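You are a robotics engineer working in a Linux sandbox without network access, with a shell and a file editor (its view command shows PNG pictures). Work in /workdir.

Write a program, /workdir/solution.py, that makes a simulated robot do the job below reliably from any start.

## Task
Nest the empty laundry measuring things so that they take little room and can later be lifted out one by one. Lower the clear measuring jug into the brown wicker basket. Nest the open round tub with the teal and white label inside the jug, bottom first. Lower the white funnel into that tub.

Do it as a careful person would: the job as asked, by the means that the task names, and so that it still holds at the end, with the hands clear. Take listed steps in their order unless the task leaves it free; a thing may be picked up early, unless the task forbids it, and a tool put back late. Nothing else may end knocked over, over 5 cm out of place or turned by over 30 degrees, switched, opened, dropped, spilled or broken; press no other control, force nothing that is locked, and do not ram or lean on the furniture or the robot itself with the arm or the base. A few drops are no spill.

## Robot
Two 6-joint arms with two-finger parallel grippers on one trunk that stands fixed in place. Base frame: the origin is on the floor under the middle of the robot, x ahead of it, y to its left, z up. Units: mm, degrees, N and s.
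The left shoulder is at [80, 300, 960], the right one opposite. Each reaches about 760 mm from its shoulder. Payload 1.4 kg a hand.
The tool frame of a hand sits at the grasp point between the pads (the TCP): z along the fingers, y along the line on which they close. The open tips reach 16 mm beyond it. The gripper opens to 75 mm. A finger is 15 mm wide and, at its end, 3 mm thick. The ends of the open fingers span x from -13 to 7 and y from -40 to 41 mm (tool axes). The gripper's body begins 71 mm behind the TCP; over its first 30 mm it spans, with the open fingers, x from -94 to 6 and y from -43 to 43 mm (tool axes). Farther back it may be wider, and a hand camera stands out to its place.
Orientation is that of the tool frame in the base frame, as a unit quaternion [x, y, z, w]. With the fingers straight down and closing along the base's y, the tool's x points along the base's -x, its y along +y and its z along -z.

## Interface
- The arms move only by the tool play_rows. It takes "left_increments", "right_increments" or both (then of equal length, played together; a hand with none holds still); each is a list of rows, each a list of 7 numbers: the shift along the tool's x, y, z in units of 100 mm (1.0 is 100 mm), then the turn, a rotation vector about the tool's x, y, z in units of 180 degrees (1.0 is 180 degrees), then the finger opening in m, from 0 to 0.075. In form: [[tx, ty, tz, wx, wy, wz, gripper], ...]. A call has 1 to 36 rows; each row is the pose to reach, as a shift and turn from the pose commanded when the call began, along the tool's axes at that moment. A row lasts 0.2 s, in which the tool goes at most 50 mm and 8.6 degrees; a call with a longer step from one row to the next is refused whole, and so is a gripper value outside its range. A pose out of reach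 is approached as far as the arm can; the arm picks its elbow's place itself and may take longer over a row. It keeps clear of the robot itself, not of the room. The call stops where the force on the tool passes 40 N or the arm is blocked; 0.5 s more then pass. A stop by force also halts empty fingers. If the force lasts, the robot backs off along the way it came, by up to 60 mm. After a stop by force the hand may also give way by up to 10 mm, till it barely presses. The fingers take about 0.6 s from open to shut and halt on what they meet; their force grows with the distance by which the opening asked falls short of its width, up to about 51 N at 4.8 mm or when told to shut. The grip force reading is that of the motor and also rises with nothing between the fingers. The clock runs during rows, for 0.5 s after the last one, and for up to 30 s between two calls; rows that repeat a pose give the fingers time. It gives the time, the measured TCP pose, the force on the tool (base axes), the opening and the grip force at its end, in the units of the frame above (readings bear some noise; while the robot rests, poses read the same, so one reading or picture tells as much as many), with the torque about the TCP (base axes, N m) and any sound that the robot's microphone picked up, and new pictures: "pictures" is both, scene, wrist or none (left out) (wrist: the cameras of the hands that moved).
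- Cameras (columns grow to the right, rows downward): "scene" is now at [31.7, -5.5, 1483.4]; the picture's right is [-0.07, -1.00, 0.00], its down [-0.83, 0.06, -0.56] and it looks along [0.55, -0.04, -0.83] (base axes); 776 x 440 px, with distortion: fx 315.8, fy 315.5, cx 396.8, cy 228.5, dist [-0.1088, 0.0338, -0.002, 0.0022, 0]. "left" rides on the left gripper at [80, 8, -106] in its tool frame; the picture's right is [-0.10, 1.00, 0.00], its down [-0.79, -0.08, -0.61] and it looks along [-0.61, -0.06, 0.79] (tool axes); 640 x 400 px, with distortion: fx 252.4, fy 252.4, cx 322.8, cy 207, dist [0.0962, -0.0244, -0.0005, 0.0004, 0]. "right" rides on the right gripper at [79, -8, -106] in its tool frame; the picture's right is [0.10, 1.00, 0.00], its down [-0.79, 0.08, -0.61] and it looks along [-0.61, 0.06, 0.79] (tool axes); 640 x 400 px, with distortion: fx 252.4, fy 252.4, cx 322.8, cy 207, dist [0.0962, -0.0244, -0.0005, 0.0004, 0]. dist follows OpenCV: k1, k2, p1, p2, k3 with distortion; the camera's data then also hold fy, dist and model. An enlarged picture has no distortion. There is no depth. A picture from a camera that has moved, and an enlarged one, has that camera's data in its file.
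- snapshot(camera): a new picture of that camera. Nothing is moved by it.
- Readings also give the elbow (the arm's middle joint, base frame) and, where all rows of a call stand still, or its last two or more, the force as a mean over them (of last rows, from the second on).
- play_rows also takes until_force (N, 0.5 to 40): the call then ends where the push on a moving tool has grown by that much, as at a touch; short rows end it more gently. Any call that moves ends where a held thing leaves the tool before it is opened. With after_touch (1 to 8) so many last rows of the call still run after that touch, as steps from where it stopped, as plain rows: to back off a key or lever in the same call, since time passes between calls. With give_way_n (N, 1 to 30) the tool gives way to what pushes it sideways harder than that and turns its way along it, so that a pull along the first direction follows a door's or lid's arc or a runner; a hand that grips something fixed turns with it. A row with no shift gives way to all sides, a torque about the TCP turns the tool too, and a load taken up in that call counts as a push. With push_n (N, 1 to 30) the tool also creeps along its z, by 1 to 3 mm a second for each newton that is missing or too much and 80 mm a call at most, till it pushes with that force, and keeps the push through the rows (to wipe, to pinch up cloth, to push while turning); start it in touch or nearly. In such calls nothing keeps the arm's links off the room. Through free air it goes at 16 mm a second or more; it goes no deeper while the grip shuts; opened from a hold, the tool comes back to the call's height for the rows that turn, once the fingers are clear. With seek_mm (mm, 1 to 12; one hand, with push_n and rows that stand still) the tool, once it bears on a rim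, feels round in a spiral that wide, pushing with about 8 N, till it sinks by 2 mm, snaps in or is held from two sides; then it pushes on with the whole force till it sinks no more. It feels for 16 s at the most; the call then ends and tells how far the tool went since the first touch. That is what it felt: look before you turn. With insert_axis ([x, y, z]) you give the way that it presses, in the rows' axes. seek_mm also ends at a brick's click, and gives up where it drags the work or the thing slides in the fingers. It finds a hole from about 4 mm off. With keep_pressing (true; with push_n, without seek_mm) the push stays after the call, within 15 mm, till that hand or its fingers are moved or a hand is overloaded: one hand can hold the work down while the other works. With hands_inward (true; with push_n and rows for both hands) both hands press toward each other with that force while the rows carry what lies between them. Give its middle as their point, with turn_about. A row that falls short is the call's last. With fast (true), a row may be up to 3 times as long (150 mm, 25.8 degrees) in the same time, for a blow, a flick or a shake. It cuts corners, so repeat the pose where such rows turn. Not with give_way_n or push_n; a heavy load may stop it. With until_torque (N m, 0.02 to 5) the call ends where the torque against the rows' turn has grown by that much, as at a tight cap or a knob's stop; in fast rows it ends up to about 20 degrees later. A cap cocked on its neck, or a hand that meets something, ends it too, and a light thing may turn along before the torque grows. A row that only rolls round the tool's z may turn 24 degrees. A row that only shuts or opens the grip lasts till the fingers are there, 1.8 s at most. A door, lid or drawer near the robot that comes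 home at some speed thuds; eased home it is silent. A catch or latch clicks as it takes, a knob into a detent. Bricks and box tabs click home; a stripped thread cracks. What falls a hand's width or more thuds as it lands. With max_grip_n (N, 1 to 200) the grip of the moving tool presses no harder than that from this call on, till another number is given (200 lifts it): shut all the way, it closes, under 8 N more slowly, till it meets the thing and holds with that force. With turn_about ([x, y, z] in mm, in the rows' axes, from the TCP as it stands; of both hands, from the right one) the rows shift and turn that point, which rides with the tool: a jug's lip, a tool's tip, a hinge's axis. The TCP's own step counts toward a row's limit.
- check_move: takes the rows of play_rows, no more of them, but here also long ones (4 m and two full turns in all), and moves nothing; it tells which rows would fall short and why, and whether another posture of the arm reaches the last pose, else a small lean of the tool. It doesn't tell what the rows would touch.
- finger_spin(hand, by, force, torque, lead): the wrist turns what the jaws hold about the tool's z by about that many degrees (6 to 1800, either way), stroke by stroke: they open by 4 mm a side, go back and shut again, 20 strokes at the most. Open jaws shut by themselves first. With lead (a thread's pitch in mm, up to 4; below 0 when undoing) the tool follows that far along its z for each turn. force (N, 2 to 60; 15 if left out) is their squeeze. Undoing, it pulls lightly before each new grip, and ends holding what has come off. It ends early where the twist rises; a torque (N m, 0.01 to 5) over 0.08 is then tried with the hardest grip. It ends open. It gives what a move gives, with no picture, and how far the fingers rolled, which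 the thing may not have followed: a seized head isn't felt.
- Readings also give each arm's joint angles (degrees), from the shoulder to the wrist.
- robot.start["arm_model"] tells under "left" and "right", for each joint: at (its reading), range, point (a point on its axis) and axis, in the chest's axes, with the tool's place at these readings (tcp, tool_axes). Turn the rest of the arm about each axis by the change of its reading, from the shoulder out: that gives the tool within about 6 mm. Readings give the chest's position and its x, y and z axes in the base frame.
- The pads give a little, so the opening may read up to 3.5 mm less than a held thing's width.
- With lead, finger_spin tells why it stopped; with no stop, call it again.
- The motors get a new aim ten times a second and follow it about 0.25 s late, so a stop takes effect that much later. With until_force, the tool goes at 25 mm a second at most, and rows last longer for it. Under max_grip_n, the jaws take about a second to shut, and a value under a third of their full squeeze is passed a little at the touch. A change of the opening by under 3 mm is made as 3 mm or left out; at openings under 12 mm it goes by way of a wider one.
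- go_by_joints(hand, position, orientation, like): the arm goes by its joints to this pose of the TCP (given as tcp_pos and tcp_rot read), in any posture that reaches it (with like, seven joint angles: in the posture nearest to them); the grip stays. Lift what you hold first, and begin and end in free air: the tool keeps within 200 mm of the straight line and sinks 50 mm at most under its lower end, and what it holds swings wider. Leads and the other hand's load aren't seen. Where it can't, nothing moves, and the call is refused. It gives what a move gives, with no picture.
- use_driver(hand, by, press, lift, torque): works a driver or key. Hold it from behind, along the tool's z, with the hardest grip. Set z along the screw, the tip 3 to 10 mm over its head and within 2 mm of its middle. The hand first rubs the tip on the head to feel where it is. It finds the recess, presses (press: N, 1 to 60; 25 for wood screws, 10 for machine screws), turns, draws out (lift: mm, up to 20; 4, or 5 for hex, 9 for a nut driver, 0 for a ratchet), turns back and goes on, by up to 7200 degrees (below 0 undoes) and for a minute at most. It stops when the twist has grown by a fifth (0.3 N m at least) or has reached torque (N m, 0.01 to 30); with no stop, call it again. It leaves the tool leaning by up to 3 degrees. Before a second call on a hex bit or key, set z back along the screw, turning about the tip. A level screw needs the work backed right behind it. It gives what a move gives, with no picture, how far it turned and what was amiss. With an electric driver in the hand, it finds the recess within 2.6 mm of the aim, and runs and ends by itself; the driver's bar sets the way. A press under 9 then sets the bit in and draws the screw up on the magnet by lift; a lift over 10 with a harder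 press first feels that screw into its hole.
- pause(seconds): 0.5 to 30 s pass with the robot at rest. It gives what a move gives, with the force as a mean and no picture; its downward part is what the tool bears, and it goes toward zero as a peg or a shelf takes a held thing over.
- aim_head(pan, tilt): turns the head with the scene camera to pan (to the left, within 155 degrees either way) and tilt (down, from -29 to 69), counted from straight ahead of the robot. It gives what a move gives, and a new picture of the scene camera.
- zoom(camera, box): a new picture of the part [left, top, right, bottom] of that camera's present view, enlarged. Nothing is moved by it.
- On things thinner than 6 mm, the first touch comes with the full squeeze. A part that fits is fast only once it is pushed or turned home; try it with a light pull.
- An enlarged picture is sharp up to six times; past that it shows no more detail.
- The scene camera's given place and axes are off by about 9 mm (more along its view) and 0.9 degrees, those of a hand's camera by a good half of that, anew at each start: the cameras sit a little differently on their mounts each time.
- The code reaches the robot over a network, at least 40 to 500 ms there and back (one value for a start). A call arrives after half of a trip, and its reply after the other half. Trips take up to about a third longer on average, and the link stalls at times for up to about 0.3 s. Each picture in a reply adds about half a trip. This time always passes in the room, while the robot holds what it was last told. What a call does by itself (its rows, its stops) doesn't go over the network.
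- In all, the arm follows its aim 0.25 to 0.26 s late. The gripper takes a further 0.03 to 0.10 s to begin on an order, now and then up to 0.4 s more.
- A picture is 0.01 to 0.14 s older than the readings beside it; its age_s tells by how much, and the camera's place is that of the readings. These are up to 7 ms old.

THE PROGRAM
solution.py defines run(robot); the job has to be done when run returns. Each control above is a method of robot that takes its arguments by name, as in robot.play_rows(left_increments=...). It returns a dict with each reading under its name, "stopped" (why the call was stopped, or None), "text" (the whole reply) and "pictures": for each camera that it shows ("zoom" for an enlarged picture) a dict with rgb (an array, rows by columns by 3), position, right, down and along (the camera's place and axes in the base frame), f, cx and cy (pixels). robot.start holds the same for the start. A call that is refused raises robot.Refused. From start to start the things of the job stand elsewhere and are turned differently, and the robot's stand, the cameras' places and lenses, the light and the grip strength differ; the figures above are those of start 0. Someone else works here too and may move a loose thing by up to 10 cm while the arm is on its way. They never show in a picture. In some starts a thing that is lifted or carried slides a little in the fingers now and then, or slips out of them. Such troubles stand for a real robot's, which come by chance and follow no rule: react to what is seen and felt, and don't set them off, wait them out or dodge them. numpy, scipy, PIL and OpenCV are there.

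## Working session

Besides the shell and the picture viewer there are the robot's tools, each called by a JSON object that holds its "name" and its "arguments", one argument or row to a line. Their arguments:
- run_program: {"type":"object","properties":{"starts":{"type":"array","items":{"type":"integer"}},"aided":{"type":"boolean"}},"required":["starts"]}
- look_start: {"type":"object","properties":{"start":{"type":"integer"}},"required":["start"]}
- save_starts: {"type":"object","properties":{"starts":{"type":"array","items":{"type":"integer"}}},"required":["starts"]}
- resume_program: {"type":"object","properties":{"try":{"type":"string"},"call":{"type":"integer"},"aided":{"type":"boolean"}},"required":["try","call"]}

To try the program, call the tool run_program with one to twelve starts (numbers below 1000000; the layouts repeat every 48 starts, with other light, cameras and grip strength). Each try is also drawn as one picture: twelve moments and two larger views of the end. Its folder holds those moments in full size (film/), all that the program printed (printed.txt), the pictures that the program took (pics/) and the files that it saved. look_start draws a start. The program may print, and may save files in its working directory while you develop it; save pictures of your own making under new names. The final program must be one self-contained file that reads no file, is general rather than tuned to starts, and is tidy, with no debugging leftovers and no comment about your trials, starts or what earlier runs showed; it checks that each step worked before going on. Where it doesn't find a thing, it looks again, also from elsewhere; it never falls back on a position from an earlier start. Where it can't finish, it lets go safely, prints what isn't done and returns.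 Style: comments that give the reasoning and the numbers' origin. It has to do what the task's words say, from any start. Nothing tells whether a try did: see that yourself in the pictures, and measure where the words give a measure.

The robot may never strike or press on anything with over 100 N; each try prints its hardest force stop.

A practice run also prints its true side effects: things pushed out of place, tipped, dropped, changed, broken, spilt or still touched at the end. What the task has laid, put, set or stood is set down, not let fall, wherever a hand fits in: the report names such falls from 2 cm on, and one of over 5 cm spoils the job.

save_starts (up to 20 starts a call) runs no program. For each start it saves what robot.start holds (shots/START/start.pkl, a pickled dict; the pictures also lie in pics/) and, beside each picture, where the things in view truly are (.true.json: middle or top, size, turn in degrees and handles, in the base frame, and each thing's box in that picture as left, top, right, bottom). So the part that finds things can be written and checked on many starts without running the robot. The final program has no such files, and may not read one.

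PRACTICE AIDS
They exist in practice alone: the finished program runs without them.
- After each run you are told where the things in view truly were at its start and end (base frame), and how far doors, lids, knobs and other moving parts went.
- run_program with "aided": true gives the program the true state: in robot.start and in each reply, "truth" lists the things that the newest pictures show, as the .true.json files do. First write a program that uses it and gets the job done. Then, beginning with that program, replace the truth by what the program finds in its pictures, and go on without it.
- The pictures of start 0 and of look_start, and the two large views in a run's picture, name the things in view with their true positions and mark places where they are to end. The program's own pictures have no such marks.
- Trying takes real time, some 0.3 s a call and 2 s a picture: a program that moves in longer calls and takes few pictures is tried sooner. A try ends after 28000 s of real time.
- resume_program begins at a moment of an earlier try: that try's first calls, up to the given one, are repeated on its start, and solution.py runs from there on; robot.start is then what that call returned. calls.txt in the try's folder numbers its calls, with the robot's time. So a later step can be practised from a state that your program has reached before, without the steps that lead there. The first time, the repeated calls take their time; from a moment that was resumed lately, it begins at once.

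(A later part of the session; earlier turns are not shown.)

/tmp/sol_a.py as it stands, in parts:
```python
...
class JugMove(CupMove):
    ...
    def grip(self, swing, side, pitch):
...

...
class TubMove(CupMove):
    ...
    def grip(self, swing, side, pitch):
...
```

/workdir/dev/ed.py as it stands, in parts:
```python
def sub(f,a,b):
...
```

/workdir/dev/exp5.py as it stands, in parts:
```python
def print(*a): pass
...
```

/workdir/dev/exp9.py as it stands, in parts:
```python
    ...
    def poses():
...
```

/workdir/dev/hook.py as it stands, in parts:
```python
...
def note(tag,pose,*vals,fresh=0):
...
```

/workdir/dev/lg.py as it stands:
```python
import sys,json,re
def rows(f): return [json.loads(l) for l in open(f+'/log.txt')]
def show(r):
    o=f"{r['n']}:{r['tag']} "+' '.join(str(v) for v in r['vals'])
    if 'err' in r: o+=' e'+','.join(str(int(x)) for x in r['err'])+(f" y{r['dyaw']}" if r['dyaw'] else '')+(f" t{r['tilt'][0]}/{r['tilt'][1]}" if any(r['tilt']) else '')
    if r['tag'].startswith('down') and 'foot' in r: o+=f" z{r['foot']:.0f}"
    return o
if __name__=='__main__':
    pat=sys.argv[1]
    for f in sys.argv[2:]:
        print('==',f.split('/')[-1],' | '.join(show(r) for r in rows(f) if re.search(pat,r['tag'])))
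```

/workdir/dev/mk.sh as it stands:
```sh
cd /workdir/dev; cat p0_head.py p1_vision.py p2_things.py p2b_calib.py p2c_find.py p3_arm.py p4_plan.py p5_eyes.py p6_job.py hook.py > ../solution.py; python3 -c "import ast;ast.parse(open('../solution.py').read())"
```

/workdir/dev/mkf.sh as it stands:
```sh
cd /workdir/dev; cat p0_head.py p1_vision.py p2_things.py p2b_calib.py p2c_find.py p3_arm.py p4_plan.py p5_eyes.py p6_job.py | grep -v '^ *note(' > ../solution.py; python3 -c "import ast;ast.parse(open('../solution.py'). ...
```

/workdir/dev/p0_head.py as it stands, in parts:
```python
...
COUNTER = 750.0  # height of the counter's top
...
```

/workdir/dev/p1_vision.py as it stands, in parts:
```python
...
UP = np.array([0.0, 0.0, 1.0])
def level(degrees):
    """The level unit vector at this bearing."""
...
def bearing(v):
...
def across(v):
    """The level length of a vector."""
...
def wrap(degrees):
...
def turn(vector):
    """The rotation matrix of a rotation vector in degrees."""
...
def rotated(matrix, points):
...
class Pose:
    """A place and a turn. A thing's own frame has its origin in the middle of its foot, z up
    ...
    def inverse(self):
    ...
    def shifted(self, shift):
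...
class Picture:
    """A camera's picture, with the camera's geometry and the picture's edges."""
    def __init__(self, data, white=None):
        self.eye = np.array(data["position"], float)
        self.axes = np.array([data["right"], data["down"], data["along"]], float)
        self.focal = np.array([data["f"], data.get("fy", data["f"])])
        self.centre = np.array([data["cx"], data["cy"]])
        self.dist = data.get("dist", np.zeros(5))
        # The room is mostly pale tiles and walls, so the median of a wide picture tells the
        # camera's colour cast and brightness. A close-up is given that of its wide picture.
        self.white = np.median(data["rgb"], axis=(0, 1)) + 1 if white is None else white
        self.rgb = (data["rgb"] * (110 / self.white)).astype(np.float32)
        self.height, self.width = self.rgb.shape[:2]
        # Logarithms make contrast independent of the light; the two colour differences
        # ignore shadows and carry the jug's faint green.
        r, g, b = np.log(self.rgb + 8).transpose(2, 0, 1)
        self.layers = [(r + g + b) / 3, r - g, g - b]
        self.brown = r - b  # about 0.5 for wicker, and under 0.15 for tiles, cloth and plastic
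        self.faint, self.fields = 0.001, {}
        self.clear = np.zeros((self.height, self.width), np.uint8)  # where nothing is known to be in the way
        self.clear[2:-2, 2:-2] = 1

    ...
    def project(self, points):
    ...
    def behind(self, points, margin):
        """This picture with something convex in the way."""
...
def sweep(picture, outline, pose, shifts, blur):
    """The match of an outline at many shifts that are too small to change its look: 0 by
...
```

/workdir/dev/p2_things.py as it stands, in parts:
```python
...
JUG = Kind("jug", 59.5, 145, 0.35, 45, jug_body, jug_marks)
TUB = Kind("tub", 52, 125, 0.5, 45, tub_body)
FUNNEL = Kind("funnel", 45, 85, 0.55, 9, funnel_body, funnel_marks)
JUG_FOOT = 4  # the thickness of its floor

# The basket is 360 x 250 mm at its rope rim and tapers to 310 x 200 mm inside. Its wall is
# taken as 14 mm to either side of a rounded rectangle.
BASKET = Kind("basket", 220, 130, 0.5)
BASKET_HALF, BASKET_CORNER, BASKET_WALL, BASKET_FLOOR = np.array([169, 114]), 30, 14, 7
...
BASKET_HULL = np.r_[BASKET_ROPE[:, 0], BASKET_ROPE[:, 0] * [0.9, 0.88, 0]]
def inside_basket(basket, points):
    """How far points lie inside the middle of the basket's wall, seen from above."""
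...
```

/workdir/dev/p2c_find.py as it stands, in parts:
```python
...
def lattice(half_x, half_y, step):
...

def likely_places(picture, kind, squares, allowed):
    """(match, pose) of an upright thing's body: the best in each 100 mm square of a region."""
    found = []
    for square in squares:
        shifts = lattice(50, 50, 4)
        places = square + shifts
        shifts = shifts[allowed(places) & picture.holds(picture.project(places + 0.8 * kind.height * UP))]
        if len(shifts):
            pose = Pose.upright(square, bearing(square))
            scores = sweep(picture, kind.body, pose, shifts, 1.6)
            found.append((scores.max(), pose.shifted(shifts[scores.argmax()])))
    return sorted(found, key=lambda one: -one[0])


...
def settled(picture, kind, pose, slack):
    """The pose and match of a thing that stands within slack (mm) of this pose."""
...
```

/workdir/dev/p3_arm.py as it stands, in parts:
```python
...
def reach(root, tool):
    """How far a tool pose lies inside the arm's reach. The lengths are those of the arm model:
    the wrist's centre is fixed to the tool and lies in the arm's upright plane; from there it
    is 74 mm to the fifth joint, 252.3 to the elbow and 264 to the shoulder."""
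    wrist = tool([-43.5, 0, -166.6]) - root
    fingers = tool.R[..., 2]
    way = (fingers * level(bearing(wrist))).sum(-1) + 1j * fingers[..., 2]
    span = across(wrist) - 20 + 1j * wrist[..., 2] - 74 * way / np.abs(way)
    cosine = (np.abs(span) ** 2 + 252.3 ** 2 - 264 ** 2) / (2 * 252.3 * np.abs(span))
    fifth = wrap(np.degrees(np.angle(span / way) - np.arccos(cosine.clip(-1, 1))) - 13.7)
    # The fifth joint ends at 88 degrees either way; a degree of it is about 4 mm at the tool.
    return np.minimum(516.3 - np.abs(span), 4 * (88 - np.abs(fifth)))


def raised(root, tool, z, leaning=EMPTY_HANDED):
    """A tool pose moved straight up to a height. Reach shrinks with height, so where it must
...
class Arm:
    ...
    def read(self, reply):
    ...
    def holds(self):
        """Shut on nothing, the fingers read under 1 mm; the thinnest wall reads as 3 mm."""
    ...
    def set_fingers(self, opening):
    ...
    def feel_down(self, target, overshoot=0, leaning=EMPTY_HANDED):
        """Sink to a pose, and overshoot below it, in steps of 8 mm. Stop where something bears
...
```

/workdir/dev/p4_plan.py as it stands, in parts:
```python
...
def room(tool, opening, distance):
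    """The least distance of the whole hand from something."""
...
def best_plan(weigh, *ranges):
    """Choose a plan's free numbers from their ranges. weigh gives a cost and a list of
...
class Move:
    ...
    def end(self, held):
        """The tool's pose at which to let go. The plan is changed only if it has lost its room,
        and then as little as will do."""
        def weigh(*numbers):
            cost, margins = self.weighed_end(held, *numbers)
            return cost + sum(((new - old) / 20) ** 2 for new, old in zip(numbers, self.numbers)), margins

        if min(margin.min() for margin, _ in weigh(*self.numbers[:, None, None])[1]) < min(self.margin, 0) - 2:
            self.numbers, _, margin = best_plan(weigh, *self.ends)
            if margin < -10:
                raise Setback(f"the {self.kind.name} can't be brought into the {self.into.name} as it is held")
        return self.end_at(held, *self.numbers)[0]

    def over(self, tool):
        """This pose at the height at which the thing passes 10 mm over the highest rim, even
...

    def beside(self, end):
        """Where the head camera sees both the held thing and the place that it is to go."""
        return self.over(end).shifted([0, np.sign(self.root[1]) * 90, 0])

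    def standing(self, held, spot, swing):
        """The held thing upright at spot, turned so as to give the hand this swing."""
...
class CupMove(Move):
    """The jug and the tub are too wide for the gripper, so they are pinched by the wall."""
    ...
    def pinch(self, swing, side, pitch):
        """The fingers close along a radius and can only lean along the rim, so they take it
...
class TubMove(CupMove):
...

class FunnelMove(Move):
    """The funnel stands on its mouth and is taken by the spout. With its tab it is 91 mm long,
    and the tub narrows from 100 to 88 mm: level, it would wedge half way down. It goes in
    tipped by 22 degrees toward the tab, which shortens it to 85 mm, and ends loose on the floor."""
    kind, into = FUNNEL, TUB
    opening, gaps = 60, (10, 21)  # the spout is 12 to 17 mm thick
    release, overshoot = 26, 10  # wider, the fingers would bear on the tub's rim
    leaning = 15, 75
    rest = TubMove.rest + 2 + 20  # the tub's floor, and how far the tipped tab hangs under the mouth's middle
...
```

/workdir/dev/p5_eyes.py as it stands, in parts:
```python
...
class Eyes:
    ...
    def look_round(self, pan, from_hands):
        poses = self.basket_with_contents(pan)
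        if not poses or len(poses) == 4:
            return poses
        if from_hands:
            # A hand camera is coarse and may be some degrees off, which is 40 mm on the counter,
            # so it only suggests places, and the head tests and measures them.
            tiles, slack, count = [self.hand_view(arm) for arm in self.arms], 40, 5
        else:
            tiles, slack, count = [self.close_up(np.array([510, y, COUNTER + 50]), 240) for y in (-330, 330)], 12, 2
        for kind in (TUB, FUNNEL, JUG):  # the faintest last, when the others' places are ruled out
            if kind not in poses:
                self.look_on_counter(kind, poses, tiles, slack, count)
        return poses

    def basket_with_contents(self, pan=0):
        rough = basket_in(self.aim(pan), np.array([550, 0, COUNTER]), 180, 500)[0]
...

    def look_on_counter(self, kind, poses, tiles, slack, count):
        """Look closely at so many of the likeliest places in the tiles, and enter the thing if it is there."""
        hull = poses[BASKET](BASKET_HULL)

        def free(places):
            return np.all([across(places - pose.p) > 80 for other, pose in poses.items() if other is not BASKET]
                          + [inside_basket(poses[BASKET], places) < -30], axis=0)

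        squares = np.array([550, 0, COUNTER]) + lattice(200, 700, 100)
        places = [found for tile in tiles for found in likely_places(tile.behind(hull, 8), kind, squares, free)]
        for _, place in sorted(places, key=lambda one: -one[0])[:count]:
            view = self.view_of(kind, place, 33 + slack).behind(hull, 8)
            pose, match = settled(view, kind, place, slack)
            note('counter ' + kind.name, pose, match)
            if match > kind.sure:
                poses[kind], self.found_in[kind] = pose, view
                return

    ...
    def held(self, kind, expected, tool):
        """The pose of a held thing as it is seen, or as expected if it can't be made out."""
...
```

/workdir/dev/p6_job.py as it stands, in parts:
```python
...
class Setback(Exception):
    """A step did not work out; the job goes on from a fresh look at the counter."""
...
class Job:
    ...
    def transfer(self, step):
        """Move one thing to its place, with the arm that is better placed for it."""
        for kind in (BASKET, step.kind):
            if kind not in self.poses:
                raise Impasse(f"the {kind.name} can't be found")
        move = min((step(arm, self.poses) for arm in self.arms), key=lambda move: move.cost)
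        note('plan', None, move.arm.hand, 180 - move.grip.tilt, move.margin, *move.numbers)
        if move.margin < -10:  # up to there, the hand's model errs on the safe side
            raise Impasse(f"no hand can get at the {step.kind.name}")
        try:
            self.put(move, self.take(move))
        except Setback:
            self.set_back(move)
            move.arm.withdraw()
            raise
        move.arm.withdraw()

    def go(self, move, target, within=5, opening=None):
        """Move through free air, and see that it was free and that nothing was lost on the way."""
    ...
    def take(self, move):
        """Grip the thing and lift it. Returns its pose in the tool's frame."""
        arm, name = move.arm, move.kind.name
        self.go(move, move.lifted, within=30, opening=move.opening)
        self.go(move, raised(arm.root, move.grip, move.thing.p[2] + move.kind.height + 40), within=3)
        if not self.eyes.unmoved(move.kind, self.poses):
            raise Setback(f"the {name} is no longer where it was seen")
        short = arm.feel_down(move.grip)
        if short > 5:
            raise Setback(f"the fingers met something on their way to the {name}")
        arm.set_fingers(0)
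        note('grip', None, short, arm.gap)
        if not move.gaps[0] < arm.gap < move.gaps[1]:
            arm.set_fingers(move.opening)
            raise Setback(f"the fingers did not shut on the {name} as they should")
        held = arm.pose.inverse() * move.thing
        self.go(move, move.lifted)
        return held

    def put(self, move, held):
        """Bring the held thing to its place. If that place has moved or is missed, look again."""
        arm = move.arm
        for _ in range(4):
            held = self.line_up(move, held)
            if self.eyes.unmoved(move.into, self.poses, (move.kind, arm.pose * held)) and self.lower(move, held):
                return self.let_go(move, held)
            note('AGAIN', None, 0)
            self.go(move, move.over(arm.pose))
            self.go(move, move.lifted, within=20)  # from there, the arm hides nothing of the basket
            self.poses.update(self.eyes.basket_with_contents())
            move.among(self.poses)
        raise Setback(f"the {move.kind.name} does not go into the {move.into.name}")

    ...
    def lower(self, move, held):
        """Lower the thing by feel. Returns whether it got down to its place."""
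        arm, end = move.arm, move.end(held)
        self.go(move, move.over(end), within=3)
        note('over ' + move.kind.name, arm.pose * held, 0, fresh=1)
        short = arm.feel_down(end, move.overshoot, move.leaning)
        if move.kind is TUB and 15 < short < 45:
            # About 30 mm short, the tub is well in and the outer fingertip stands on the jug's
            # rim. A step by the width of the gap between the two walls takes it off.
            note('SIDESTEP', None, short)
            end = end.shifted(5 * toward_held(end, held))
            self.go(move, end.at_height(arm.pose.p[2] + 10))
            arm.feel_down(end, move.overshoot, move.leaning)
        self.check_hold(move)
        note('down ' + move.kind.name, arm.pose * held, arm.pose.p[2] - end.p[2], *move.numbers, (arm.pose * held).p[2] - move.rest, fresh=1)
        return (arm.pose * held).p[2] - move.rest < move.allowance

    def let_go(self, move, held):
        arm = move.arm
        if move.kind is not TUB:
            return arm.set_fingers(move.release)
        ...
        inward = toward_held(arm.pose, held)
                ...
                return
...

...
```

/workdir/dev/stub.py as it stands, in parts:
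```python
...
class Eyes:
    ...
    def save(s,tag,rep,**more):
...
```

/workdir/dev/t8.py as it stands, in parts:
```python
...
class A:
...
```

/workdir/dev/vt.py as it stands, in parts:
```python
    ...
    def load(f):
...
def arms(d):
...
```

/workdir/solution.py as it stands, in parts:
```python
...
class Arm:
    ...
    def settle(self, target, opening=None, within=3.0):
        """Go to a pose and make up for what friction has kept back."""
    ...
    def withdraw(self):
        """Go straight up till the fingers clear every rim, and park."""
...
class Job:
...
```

View /workdir/runs/042_start802120/film.png

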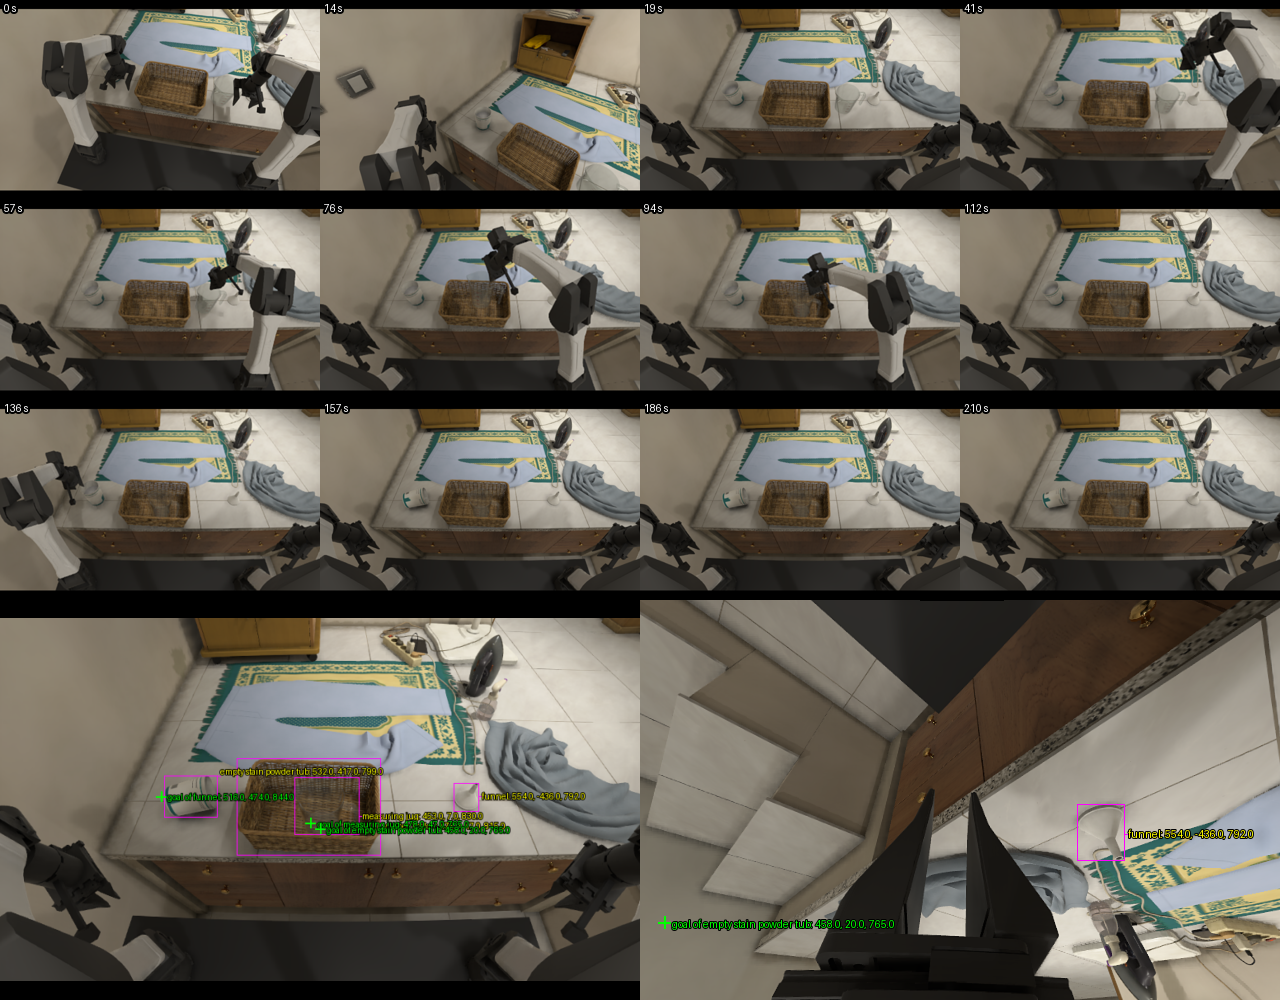

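```bash
cd /workdir/runs/042_start802120; sed -n 66,126p calls.txt | cut -c1-100 | tr '\n' ';'; ls pics | tr '\n' ' ' | cut -c1-1500; cp ../../solution.py ../../dev/final_042.py
```

```text
66 110.9 s play_rows;67 112.2 s aim_head;68 114.5 s zoom;69 115.9 s zoom;70 116.3 s zoom;71 120.7 s zoom;72 124.0 s zoom;73 128.8 s play_rows;74 130.8 s play_rows;75 132.0 s play_rows;76 133.2 s play_rows;77 133.5 s zoom;78 134.9 s play_rows;79 136.1 s play_rows;80 137.3 s play_rows;81 138.5 s play_rows;82 139.7 s play_rows;83 140.9 s play_rows;84 142.1 s play_rows;85 143.3 s play_rows;86 145.0 s play_rows;87 149.2 s play_rows;88 150.9 s play_rows;89 152.1 s play_rows;90 155.7 s play_rows;91 157.0 s aim_head;92 158.5 s zoom;93 159.3 s zoom;94 159.7 s zoom;95 162.4 s zoom;96 162.9 s zoom;97 164.9 s zoom;98 166.7 s aim_head;99 168.0 s zoom;100 168.8 s zoom;101 169.3 s zoom;102 171.9 s zoom;103 172.5 s zoom;104 174.3 s zoom;105 176.4 s aim_head;106 177.7 s zoom;107 178.5 s zoom;108 179.0 s zoom;109 181.6 s zoom;110 182.1 s zoom;111 184.0 s zoom;112 185.8 s aim_head;113 187.2 s zoom;114 190.7 s play_rows;115 191.0 s snapshot;116 194.1 s play_rows;117 197.1 s play_rows;118 197.4 s snapshot;119 200.5 s play_rows;120 203.8 s zoom;121 204.5 s zoom;122 205.3 s zoom;123 205.9 s zoom;124 206.6 s zoom;125 208.9 s zoom;126 209.5 s zoom;000_left.json 000_left.png 000_right.json 000_right.png 000_scene.json 000_scene.png 006_scene.json 006_scene.png 007_scene.json 007_scene.png 008_scene.json 008_scene.png 009_scene.json 009_scene.png 010_scene.json 010_scene.png 011_zoom.json 011_zoom.png 012_zoom.json 012_zoom.png 013_zoom.json 013_zoom.png 014_zoom.json 014_zoom.png 016_zoom.json 016_zoom.png 017_zoom.json 017_zoom.png 023_zoom.json 023_zoom.png 043_zoom.json 043_zoom.png 082_scene.json 082_scene.png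 083_zoom.json 083_zoom.png 084_zoom.json 084_zoom.png 085_zoom.json 085_zoom.png 086_zoom.json 086_zoom.png 088_zoom.json 088_zoom.png 094_zoom.json 094_zoom.png 111_scene.json 111_scene.png 112_zoom.json 112_zoom.png 113_zoom.json 113_zoom.png 114_zoom.json 114_zoom.png 115_zoom.json 115_zoom.png 116_zoom.json 116_zoom.png 117_zoom.json 117_zoom.png 118_scene.json 118_scene.png 119_zoom.json 119_zoom.png 120_zoom.json 120_zoom.png 121_zoom.json 121_zoom.png 122_zoom.json 122_zoom.png 123_zoom.json 123_zoom.png 124_zoom.json 124_zoom.png 125_scene.json 125_scene.png 126_zoom.json 126_zoom.png 127_zoom.json 127_zoom.png 128_zoom.json 128_zoom.png 129_zoom.json 129_zoom.png 130_zoom.json 130_zoom.png 131_zoom.json 131_zoom.png 132_scene.json 132_scene.png 133_zoom.json 133_zoom.png 135_left.json 135_left.png 139_right.json 139_right.png 141_zoom.json 141_zoom.png 142_zoom.json 142_zoom.png 143_zoom.json 143_zoom.png 144_zoom.json 144_zoom.png 145_zoom.json 145_zoom.png 146_zoom.json 146_zoom.png 148_zoom.json 14
```

```bash
cd /workdir/runs; ls -d 0[2-4]*_start* | wc -l; grep -H "slipped" 0*/printed.txt | sed 's/printed.txt:Looking again: the//; s/has slipped out of the fingers.//' | tr '\n' ' '; echo; for d in $(grep -l slipped 0*/printed.txt | xargs -n1 dirname); do echo -n "$d:$(grep -c 'Not done' $d/printed.txt) "; done; echo; python3 - <<'E'
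import pickle
d=pickle.load(open('/workdir/shots/0/start.pkl','rb')) if __import__('os').path.exists('/workdir/shots/0/start.pkl') else None
m=d['arm_model']['left']
for k,v in m.items(): print(k,v)
E
cat ../dev/kin.py | head -40; cat ../dev/vt.py
```

```text
120
020_start106/ jug  020_start147/ tub  020_start147/ tub  020_start96/ jug  020_start96/ jug  033_start147/ jug  034_start210/ tub  035_start202/ tub  037_start36/ tub  039_start250004/ tub  039_start333338/ tub  042_start802120/ tub  
020_start106:0 020_start147:2 020_start96:3 033_start147:3 034_start210:0 035_start202:0 037_start36:0 039_start250004:0 039_start333338:0 042_start802120:2 
at [-0.24, 26.69, 0.0, 93.23, 59.86, 89.66, -0.3]
range [[-148.0, 173.0], [-88.0, 118.0], [0.0, 0.0], [2.0, 175.0], [-88.0, 88.0], [2.0, 178.0], [-118.0, 118.0]]
point [[60.0, 300.0, -40.9], [80.0, 300.1, 0.0], [80.0, 300.1, 0.0], [198.6, 300.6, 235.9], [440.9, 301.6, 165.7], [480.6, 301.8, 91.8], [441.3, 301.4, 56.4]]
axis [[0.0, 0.0, -1.0], [-0.0042, 1.0, 0.0], [0.0, 0.0, 0.0], [-0.0042, 1.0, 0.0], [-0.0042, 1.0, 0.0], [1.0, 0.0042, 0.0038], [-0.0038, 0.006, 1.0]]
slides [False, False, False, False, False, False, False]
tcp [397.8, 300.7, -74.8]
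tool_axes [[-1.0, 0.001, -0.0038], [0.0011, 1.0, -0.006], [0.0038, -0.006, -1.0]]
import numpy as np, pickle
from scipy.spatial.transform import Rotation as Rot
from scipy.optimize import least_squares
class Kin:
    def __init__(s, m, chest=(0,0,960)):
        s.at=np.array(m['at']); s.rng=np.array(m['range']); s.pt=np.array(m['point'])+chest; s.ax=np.array(m['axis'])
        s.tcp=np.array(m['tcp'])+chest; s.R0=np.array(m['tool_axes']).T
        s.idx=[i for i in range(7) if s.rng[i,1]>s.rng[i,0]]
    def fk(s,q,all=False):
        R=np.eye(3); t=np.zeros(3); pts=[]
        for i in s.idx:
            pts.append(R@s.pt[i]+t)
            Ri=Rot.from_rotvec(s.ax[i]*np.radians(q[i]-s.at[i])).as_matrix()
            t=t+R@(s.pt[i]-Ri@s.pt[i]); R=R@Ri
        if all: return pts
        return R@s.tcp+t, R@s.R0
    def ik(s,p,R,q0=None):
        q=np.array(s.at if q0 is None else q0,float)
        def f(x):
            q[s.idx]=x; a,B=s.fk(q)
            return np.r_[a-p, 300*Rot.from_matrix(B@R.T).as_rotvec()]
        lo,hi=s.rng[s.idx].T
        r=least_squares(f,np.clip(q[s.idx],lo+.1,hi-.1),bounds=(lo,hi))
        q[s.idx]=r.x
        return q,np.linalg.norm(r.fun)
DOWN=np.diag([-1.,1,-1])
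if __name__=='__main__':
    d=pickle.load(open('shots/0/start.pkl','rb'))
    K=Kin(d['arm_model']['right'])
    for z in [830,900,1000,1060,1100,1150,1200]:
        o=f'{z}: '
        for r in range(200,800,50):
            q,e=K.ik(np.array([r,-300,z]),DOWN)
            o+=f' {r}:'+(f'{q[4]:.0f}/{q[3]:.0f}' if e<1 else '--')
        print(o)
    print('yaw 180')
    for yaw in [0,45,90,115]:
      for z in [900,1060]:
        o=f'yaw{yaw} {z}: '
        for r in range(400,800,25):
import sys,glob,pickle
for f in ('p0_head','p1_vision','p2_things','p2b_calib','p2c_find','p3_arm','p4_plan'): exec(open(f'/workdir/dev/{f}.py').read())
def ld(f):
    d=pickle.load(open(f,'rb')); k,v=list(d['rep']['pictures'].items())[0]; w=None
    if k=='zoom':
        r=os.path.dirname(f)
        if r not in WH:
            h=sorted(glob.glob(r+'/[0-9][0-9][0-9]_head.pkl')); WH[r]=ld(h[-1])[1].white if h else None
        w=WH[r]
    return d,Picture(v,w)
WH={}
NAME={JUG:'measuring jug',TUB:'empty stain powder tub',FUNNEL:'funnel',BASKET:'wicker basket'}
KIND={k.name:k for k in NAME}
def truepose(d,k,like=None):
    t=d['truth'][NAME[k]]; R=turn(t['yaw']*UP)
    if like is not None and t['tilt']>2: R=turn(wrap(t['yaw']-like.yaw)*UP)@like.R
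    P=Pose(np.array(t['centre'])-R@[{JUG:15,FUNNEL:7.5}.get(k,0),0,k.height/2],R)
    return P.at_height(t['foot_top_z'][0]) if t['tilt']==0 else P
def draw(pic,items,S=1,gamma=1,crop=None):
    im=cv2.resize((255*(pic.rgb.clip(0,255)/255)**gamma).astype(np.uint8),None,fx=S,fy=S,interpolation=cv2.INTER_CUBIC)
    for outline,pose,col in items:
        e=pic.project(pose(outline(pose.inverse()(pic.eye)))).mean(1)*S+(S-1)/2
        for u,v in e:
            if abs(u)<5000 and abs(v)<5000: cv2.circle(im,(int(u*16),int(v*16)),14,col,-1,cv2.LINE_AA,4)
    if crop is not None:
        u,v=(pic.project(crop[0])*S).astype(int); h=int(crop[1]*pic.scale(crop[0])*S)
        im=cv2.getRectSubPix(im,(2*h,2*h),(float(u),float(v)))
    return im
def sheet(ims,cols,w,h=None,out='/tmp/m.png'):
    ims=[cv2.resize(i,(w,h or int(w*i.shape[0]/i.shape[1])),interpolation=cv2.INTER_AREA) for i in ims]
    H=max(i.shape[0] for i in ims); W=np.zeros((H*((len(ims)+cols-1)//cols),w*cols,3),np.uint8)
    for k,i in enumerate(ims): W[H*(k//cols):H*(k//cols)+i.shape[0],w*(k%cols):w*(k%cols+1)]=i
    cv2.imwrite(out,W[...,::-1])
def G(p): return sorted(glob.glob('/workdir/runs/'+p))
import os
def calibrated(run):
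    """loader giving calibrated pictures of a run folder"""
    heads=[ld(f)[1] for f in G(run+'/[0-9][0-9][0-9]_head.pkl')]; c=f'/workdir/runs/{run}/cal.npy'
    if not os.path.exists(c): np.save(c,mount_error(heads))
    main=heads[-1]; true=main.remounted(np.load(c))
    def load(f):
        d,p=ld(f)
        if np.linalg.norm(p.eye-main.eye)<3: p.axes=p.axes@main.axes.T@true.axes; p.eye=true.eye
        return d,p
    return load
RUNS=[os.path.basename(r) for r in G('0[1-9][0-9]_start*') if glob.glob(r+'/[0-9][0-9][0-9]_head.pkl')]
def arms(d):
    out={}
    for h,a in d['arms'].items():
        A=Arm.__new__(Arm); A.pose=Pose(a['p'],a['R']); A.elbow=a['elbow']; A.gap=a['gap']; out[h]=A
    return out
def masked(d,p):
    for A in arms(d).values(): p=A.hiding(p)
    return p
ARUNS=[r for r in RUNS if r>'011']
def shade(p,im):
    im=im.copy(); im[p.clear==0]=im[p.clear==0]*[1,.6,.6]; return im
def basket_views(runs=None):
    """(run, file, d, inside picture, basket pose) for each survey's basket close-up"""
    import json
    for r in runs or ARUNS:
        L=calibrated(r); fs=G(r+'/*z_basket.pkl')
        if not fs:
            ns=[x['n'] for x in map(json.loads,open(f'/workdir/runs/{r}/log.txt')) if x['tag']=='basket']
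            fs=[G(r+f'/{n:03d}_*.pkl')[0] for n in ns[:5]]
        for f in fs:
            d,p=ld(f); 
            main=ld(G(r+'/[0-9][0-9][0-9]_head.pkl')[-1])[1]
            if np.linalg.norm(p.eye-main.eye)>3: continue
            d,p=L(f); B=truepose(d,BASKET)
            yield r,f,d,into_basket(masked(d,p),B),B
```

View /workdir/runs/042_start802120/pics/114_zoom.png

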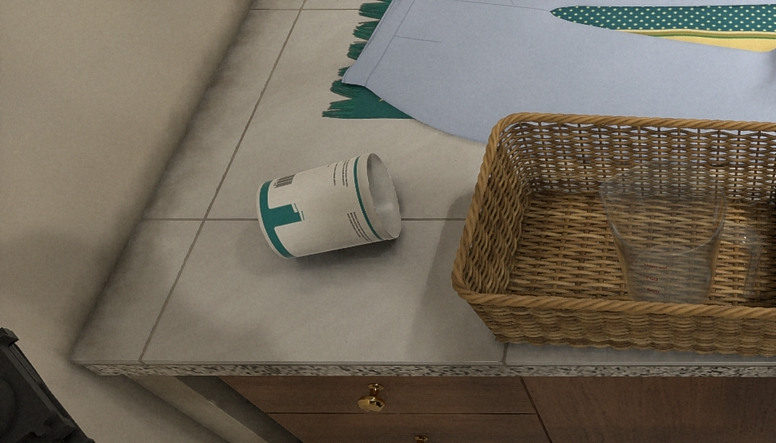

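```bash
cd /workdir/dev; mkdir -p bak2; cp p*.py hook.py bak2/; python3 - <<'E'
from ed import sub
sub('p2_things.py','''JUG_FOOT = 4  # the thickness of its floor
''','''JUG_FOOT = 4  # the thickness of its floor
# The tub on its side, with its middle over the origin and its mouth toward x: the axis is the
# foot's radius high at the foot, and rises with the wall's taper.
ON_ITS_SIDE = Pose([-62, 0, 46.5], turn([0, 87.7, 0]))
''')
sub('p2c_find.py','''def likely_places(picture, kind, squares, allowed):
    """(match, pose) of an upright thing's body: the best in each 100 mm square of a region."""
    found = []
    for square in squares:
        shifts = lattice(50, 50, 4)
        places = square + shifts
        shifts = shifts[allowed(places) & picture.holds(picture.project(places + 0.8 * kind.height * UP))]
        if len(shifts):
            pose = Pose.upright(square, bearing(square))
            scores = sweep(picture, kind.body, pose, shifts, 1.6)
            found.append((scores.max(), pose.shifted(shifts[scores.argmax()])))
''','''def likely_places(picture, kind, squares, allowed, fallen=False):
    """(match, pose) of an upright thing's body: the best in each 100 mm square of a region.
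    A fallen tub is tried in every direction, and more coarsely to make up for that."""
    found, step = [], 7 if fallen else 4
    for square in squares:
        shifts = lattice(50, 50, step)
        places = square + shifts
        shifts = shifts[allowed(places) & picture.holds(picture.project(places + 0.8 * kind.height * UP))]
        if not len(shifts):
            continue
        for pose in ([Pose.upright(square, yaw) * ON_ITS_SIDE for yaw in range(0, 360, 10)] if fallen
                     else [Pose.upright(square, bearing(square))]):
            scores = sweep(picture, kind.body, pose, shifts, 0.4 * step)
            found.append((scores.max(), pose.shifted(shifts[scores.argmax()])))
''')
sub('p3_arm.py','''    # The fifth joint ends at 88 degrees either way; a degree of it is about 4 mm at the tool.
    return np.minimum(516.3 - np.abs(span), 4 * (88 - np.abs(fifth)))
''','''    aside = rotated(tool.R.swapaxes(-1, -2), level(bearing(wrist) + 90))  # the plane's normal, in tool axes
    roll = wrap(bearing(aside) - 90)
    # The fifth joint ends at 88 degrees either way and the roll at 118; a degree counts as 4 mm.
    return np.minimum(516.3 - np.abs(span), 4 * np.minimum(88 - np.abs(fifth), 118 - np.abs(roll)))
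''')
sub('p4_plan.py','''    def beside(self, end):''','''    def ready(self, grip):
        """Where the open fingers wait, 40 mm over the thing, for a last look at it."""
        return raised(self.root, grip, self.thing.p[2] + self.kind.height + 40)

    def beside(self, end):''')
sub('p4_plan.py','''                raise Setback(f"the {self.kind.name} can't be brought into the {self.into.name} as it is held")''','''                raise Setback(f"the {self.kind.name} can't be brought to its place as it is held")''')
sub('p4_plan.py','''class FunnelMove(Move):''','''class RightingMove(CupMove):
    """A tub that has fallen on its side is pinched through its mouth, and stood up where it lay.
    Here the grip's swing goes round the tub's axis, from a side wall up to the top one."""
    kind, into = TUB, BASKET  # it is the basket's wall that it has to keep clear of
    depth, slope = TubMove.depth, TubMove.slope
    release, overshoot = CupMove.opening, 15
    rest, leaning = COUNTER, (0, 0)
    highest_rim = COUNTER + 50  # room to turn it in
    grips = (-100, 100), (-1, 1), (15, 62)
    ends = (-50, 50), (-60, 60), (-60, 60)  # swing, shift along x and y

    def ready(self, grip):
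        """70 mm back along the fingers, their tips are out of the mouth."""
        return grip * Pose([0, 0, -70], np.eye(3))

    def grip_at(self, swing, side, pitch):
        upright = Pose.upright(self.thing.p, bearing(self.thing.p - self.root))
        tool = self.thing * upright.inverse() * self.pinch(swing, side, pitch)
        ready = self.ready(tool)
        wrist_room = self.others(ready([(-44, 0, -200)])) - 55  # it may lie as low as the fingers
        return tool, ((pitch - 40) / 25) ** 2, [
            (reach(self.root, ready), 25), (room(ready, self.opening, self.others), 12), (wrist_room, 12)]

    def end_at(self, held, swing, x, y):
        spot = self.thing([0, 0, TUB.height / 2]) * [1, 1, 0] + np.stack([x, y, 0 * x + COUNTER], -1)
        tool = self.standing(held, spot, swing) * held.inverse()
        free = -inside_basket(self.poses[BASKET], spot) - BASKET_WALL - TUB.radius
        return tool, (np.hypot(x, y) / 25) ** 2, [(free, 30), (room(tool, self.opening, self.others), 12)]


class FunnelMove(Move):''')
sub('p5_eyes.py','''                self.look_on_counter(kind, poses, tiles, slack, count)
''','''                self.look_on_counter(kind, poses, tiles, slack, count)
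        if TUB not in poses and not from_hands:
            self.look_on_counter(TUB, poses, tiles, slack, count, fallen=True)
''')
sub('p5_eyes.py','''tiles, slack, count):''','''tiles, slack, count, fallen=False):''')
sub('p5_eyes.py','''        places = [found for tile in tiles for found in likely_places(tile.behind(hull, 8), kind, squares, free)]
''','''        places = [found for tile in tiles
                  for found in likely_places(tile.behind(hull, 8), kind, squares, free, fallen)]
''')
sub('p6_job.py','''        move = min((step(arm''','''        if self.poses[step.kind].tilt > 45:
            step = RightingMove
        move = min((step(arm''')
sub('p6_job.py','''        self.go(move, move.lifted, within=30, opening=move.opening)
        self.go(move, raised(arm.root, move.grip, move.thing.p[2] + move.kind.height + 40), within=3)
''','''        ready = move.ready(move.grip)
        self.go(move, move.over(ready), within=30, opening=move.opening)
        self.go(move, ready, within=3)
''')
sub('p6_job.py','''        short = arm.feel_down(move.grip)
        if short > 5:
''','''        if isinstance(move, RightingMove):
            self.go(move, move.grip, within=3)
        elif arm.feel_down(move.grip) > 5:
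''')
sub('p6_job.py',"note('grip', None, short, arm.gap)","note('grip', None, arm.pose.p[2] - move.grip.p[2], arm.gap)")
sub('p6_job.py','''            arm.set_fingers(move.opening)
            raise Setback(f"the fingers did not''','''            arm.set_fingers(move.opening)
            arm.move(ready)
            raise Setback(f"the fingers did not''')
sub('p6_job.py','''does not go into the {move.into.name}")''','''does not get down to its place")''')
sub('p6_job.py','if move.kind is TUB and 15','if move.into is JUG and 15')
sub('p6_job.py','if move.kind is not TUB:','if move.into is not JUG:')
E
sed -n 1,25p t8.py; cat > t31.py <<'E'
from t8 import *
from multiprocessing import Pool
L=[p for p in map(layout,range(30)) if p]
def one(seed):
    g=np.random.default_rng(seed); P=dict(L[seed%len(L)]); yaw=seed%12*30
    P[JUG]=Pose.upright(P[BASKET].p+7*UP,0); P[TUB]=Pose.upright(P[TUB].p+np.r_[g.uniform(-30,30,2),0],yaw)*ON_ITS_SIDE
    m=RightingMove(A('left'),P); n=best_plan(m.weighed,*m.grips,*m.ends)[0]
    return yaw,m.margin,n[0],n[2],across(P[TUB]([0,0,62])-m.root)
with Pool(2) as p: R=np.array(p.map(one,range(120)))
for y in range(0,360,30):
    r=R[R[:,0]==y]; print(y,'margin',r[:,1].round().astype(int),'swing',np.median(np.abs(r[:,2])).round(),'pitch',np.median(r[:,3]).round())
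E
time python3 t31.py
```

```text
from vt import *
import json,time
def layout(s):
    T={}
    for f in glob.glob(f'../shots/{s}/**/*.true.json',recursive=True):
        j=json.load(open(f)); j=j['things'] if isinstance(j,dict) and 'things' in j else j
        for t in j: T[t['name']]=t
    out={}
    for k,n in NAME.items():
        if n not in T: return None
        t=T[n]; c=np.array(t['centre']); c[2]=750
        out[k]=Pose.upright(c-{JUG:15,FUNNEL:7.5}.get(k,0)*level(t['yaw']),t['yaw'])
    return out
def desc(root,T): 
    return f"{wrap(heading_of(T)-bearing(T.p-root)):.0f}/{180-T.tilt:.0f}"
class A:
    def __init__(s,h): s.hand=h; s.root=ROOTS[h]
if __name__=='__main__':
  for s in range(30):
    P=layout(s)
    if not P: continue
    o=f'{s:2d}'; t0=time.time()
    for M in (JugMove,TubMove,FunnelMove):
        m=min((M(A(h),P) for h in ROOTS),key=lambda m:m.cost); g=m.grip; r=m.root; held=g.inverse()*P[M.kind]; e=m.end(held); P[M.kind]=(e*held).at_height(M.rest)
        b=m.beside(e); v=in_sight(b,(b*held)([0,0,M.kind.height/2]))[0]
0 margin [-156 -189 -103 -162 -111 -122 -153 -111 -111 -168] swing 24.0 pitch 62.0
30 margin [-187 -310 -134 -110 -141 -151 -136 -147 -211 -186] swing 20.0 pitch 62.0
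60 margin [ -16   12  -25 -100 -101  -30   12  -48 -143  -52] swing 63.0 pitch 62.0
90 margin [11 12 12 20 20 13 12 13 12 13] swing 46.0 pitch 47.0
120 margin [12 17 15 19 12 16 15 13 15 16] swing 1.0 pitch 41.0
150 margin [25 11 12 11 15 13 13 25 11 25] swing 32.0 pitch 37.0
180 margin [14  9 12 16 10 19 24 18 23 11] swing 90.0 pitch 43.0
210 margin [24  2 -9 15 24 21 -9  1 -6 25] swing 71.0 pitch 43.0
240 margin [ 12 -10  12   5  12 -19  -1  19 -18  12] swing 30.0 pitch 59.0
270 margin [-12 -24 -34 -19 -14 -38 -17  20 -29 -14] swing 30.0 pitch 62.0
300 margin [-30 -10  11  12 -46 -14 -13   5 -85  -9] swing 49.0 pitch 62.0
330 margin [  20 -174  -86  -95  -64  -95   -4  -78    3   19] swing 51.0 pitch 62.0
real	1m12.641s
user	2m15.321s
sys	0m5.676s
```

```bash
cd /workdir/dev; sh mk.sh; python3 - <<'E'
exec(open('vt.py').read())
import json,time
from PIL import Image
def P(n,white=None):
    f='/workdir/runs/042_start802120/pics/'+n; d=json.load(open(f+'.json')); 
    if white is None: print({k:v for k,v in d.items() if k in('position','f','fx','cx')})
    d['rgb']=np.array(Image.open(f+'.png').convert('RGB')); d.setdefault('f',d.get('fx')); return Picture(d,white)
try:
    w=P('111_scene').white; p=P('114_zoom',w); t=time.time()
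    B=Pose.upright([478,47,750],-93)
    L=likely_places(p.behind(B(BASKET_HULL),8),TUB,np.array([550,0,COUNTER])+lattice(200,700,100),lambda q: inside_basket(B,q)<-30,True); print(time.time()-t)
    for m,q in L[:8]:
        s,mm=settled(p,TUB,q,12); print(round(m,2),q([0,0,62]).round(),round(bearing(q.R[:,2])),'->',round(mm,2),s([0,0,62]).round(),round(bearing(s.R[:,2])))
except Exception as e: print(repr(e)); print(open('/workdir/runs/042_start802120/pics/114_zoom.json').read())
E
```

```text
{'position': [33.4, 0.0, 1485.1], 'f': 353.9, 'cx': 396.8}
26.760722637176514
0.6 [557. 414. 799.] -80 -> 0.75 [550. 410. 799.] -75
0.59 [550. 414. 799.] -70 -> 0.75 [550. 410. 799.] -75
0.41 [550. 407. 799.] 100 -> 0.37 [552. 405. 799.] 102
0.41 [543. 414. 799.] -60 -> 0.69 [550. 410. 799.] -73
0.41 [550. 407. 799.] 110 -> 0.37 [552. 405. 799.] 102
0.4 [599. 300. 799.] 80 -> 0.36 [609. 310. 799.] 74
0.4 [571. 300. 799.] 90 -> 0.28 [564. 301. 799.] 90
0.39 [564. 421. 799.] -90 -> 0.39 [556. 410. 799.] -84
```

{"name": "resume_program", "arguments": {
  "try": "042_start802120",
  "call": 90,
  "aided": true
}}

```text
start 802120: the program ran to its end; ended at 461 s after 172 calls; force stops 0; side effects: none; picture: runs/043_start802120/film.png
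truly, at the start (base frame, mm): measuring jug middle [500.0, -245.0, 822.0], turned -90.0 degrees; wicker basket middle [478.0, 47.0, 815.0], turned -93.0 degrees; empty stain powder tub middle [553.0, 431.0, 813.0], turned 49.0 degrees; funnel middle [554.0, -436.0, 792.0], turned -44.0 degrees; top left built-in cupboard drawer middle [559.0, 413.0, 556.0], slid to 0.0 (shut 0.0, open 353.0)
truly, at the end (base frame, mm): measuring jug middle [457.0, 13.0, 830.0], turned -121.0 degrees; wicker basket middle [478.0, 47.0, 815.0], turned -93.0 degrees; empty stain powder tub middle [466.0, 26.0, 825.0], turned 78.0 degrees; funnel middle [479.0, 28.0, 821.0], turned 4.0 degrees
truly, parts that move: top left built-in cupboard drawer slides from 0 (shut) to 353 (open) mm: 0 at the start, 0 to 0 on the way, 0 at the end; work light rocker turns from -7 (shut) to 7 (open) degrees: 7 at the start, 7 to 7 on the way, 7 at the end; top right built-in cupboard drawer slides from 0 (shut) to 353 (open) mm: 0 at the start, 0 to 0 on the way, 0 at the end
```

```bash
cd /workdir/dev; python3 lg.py 'tub|AGAIN|plan|grip|STOP' ../runs/043_*; python3 - <<'E'
from PIL import Image
im=Image.open('/workdir/runs/043_start802120/film.png'); im.crop((0,0,1280,600)).save('/tmp/f.png')
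E
```

```text
== 043_start802120 6:nested tub 0.37 e-80,-399,24 t0/87 | 9:counter tub 0.25 e-57,-21,13 t0/87 | 10:counter tub 0.25 e150,-561,13 t0/87 | 12:counter tub 0.83 e-1,-4,0 t88/87 | 12:plan left 37.63 7.91 13.77 0.11 -0.25 | 13:unmoved tub 0.92 e-1,-4,0 t88/87 | 13:grip 12.53 8.1 | 14:expected tub 0.0 e-13,-20,4 t0/16 | 14:held tub 0.9 e3,2,-3 t16/16 | 15:expected tub 0.0 e1,1,-4 t0/1 | 15:held tub 0.87 e1,0,-1 t1/1 | 17:over tub 0.0 e1,0,1 t1/1 | 18:down tub -0.93 13.77 0.11 -0.25 -0.68 e1,0,-1 t1/1 z750 | 20:nested tub 0.38 e-84,-396,10 | 23:counter tub 0.77 e0,-1,-1 | 24:plan left 32.45 19.97 2.32 | 25:unmoved tub 0.99 e0,-1,-1 | 25:grip 0.75 5.2 | 26:expected tub 0.0 e-2,-2,0 t1/0 | 26:held tub 0.83 e1,-1,-2 | 28:over tub 0.0 e1,-2,1 t0/1 | 29:down tub -1.9 2.32 27.98 e3,-3,0 t0/1 z788 | 30:free tub 12.2 e2,-8,30 t1/0 | 31:along tub 0.75 0.39 | 33:nested tub 0.79 e0,-2,-1 | 36:plan right 51.77 3.11 -3.11 -0.57 3.25 | 37:grip 1.4 15.1 | 39:unmoved tub 0.94 e0,-2,-1 | 43:nested tub 0.78 e1,-2,-1
```

View /tmp/f.png

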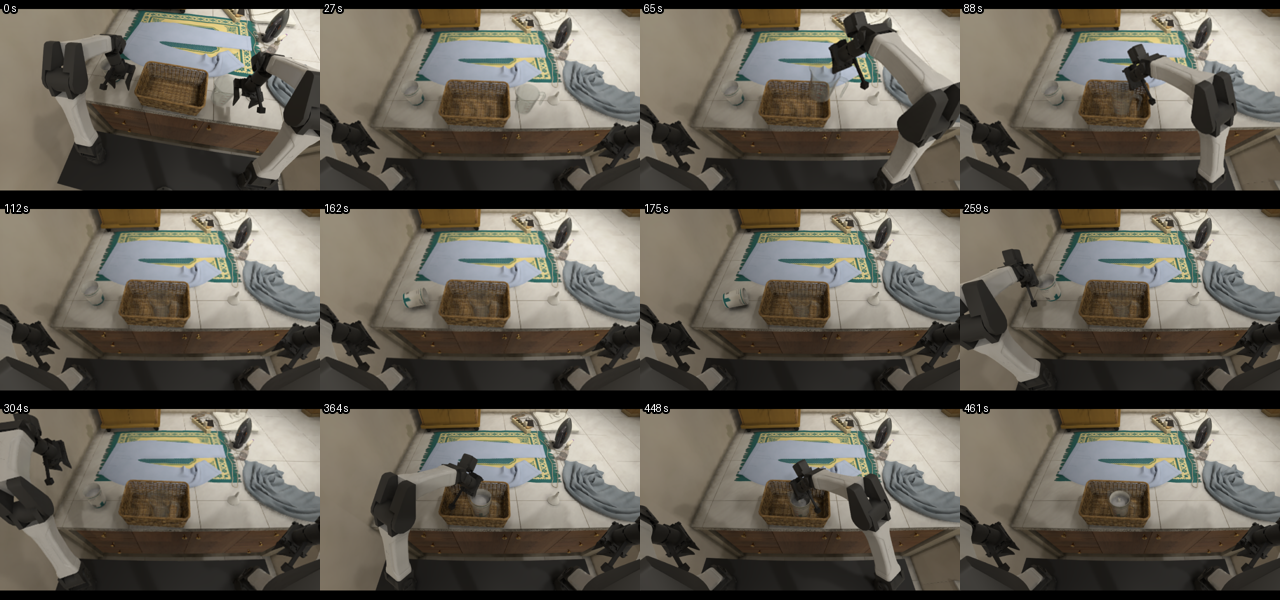

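```bash
cd /workdir/dev; awk '$2=="l"' ../runs/043_start802120/moves.txt | sed -n 3,16p | cut -c1-80; cat > tip.py <<'E'


# ---- dev: lay the tub down first
_transfer=Job.transfer; TIPPED=[]
def transfer(self,step):
    if step is TubMove and not TIPPED:
        TIPPED.append(1); arm=self.arms[0]; T=self.poses[TUB]; g=np.random.default_rng(int(T.p[0]+T.p[1])//20)
        for _ in range(30):
            P=dict(self.poses); P[TUB]=Pose.upright(T.p+[0,25,0],g.uniform(70,290))*ON_ITS_SIDE; m=RightingMove(arm,P)
            if m.margin>5: break
        note('lay',None,bearing(P[TUB].R[:,2]),m.margin)
        held=m.grip.inverse()*P[TUB]; up=m.standing(held,T.p,0)*held.inverse()
        arm.settle(m.over(up),44,20); arm.settle(up.shifted(70*UP)); arm.feel_down(up); arm.set_fingers(0)
        arm.settle(m.over(up)); arm.settle(m.lifted); arm.feel_down(m.grip,5,(0,0)); arm.set_fingers(44); arm.settle(m.ready(arm.pose)); arm.withdraw()
        raise Setback('laid down')
    return _transfer(self,step)
Job.transfer=transfer
E
sh mk.sh; cat tip.py >> ../solution.py
```

```text
228.4 l 23 [571.8 346.8 952.3] Fz 0.6 gap 44.2 None
230.0 l 4 [575.8 343.1 872.2] Fz 2.0 gap 44.2 None
231.2 l 2 [572.4 342.7 865.3] Fz 1.7 gap 44.2 None
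233.3 l 4 [589.2 378.3 807.8] Fz 2.4 gap 44.2 None
234.7 l 2 [594.1 379.1 809.6] Fz -0.3 gap 44.2 None
236.3 l 2 [594.8 380.7 823.6] Fz 4.0 gap 8.1 None
238.9 l 9 [593.5 370.1 896.4] Fz -8.4 gap 8.1 None
240.7 l 5 [594.6 376.2 948. ] Fz -4.0 gap 7.8 None
245.7 l 21 [491.9 561.6 954.6] Fz -4.9 gap 5.2 None
247.1 l 3 [511.2 560.8 965.4] Fz -1.9 gap 5.2 None
248.3 l 2 [510.7 559.1 947.8] Fz -0.9 gap 5.2 None
251.6 l 5 [509.7 542.3 956.1] Fz -5.7 gap 5.2 None
252.8 l 2 [511.2 542.9 952.2] Fz -6.4 gap 5.2 None
257.0 l 7 [513.4 457.4 942. ] Fz -5.8 gap 5.2 None
```

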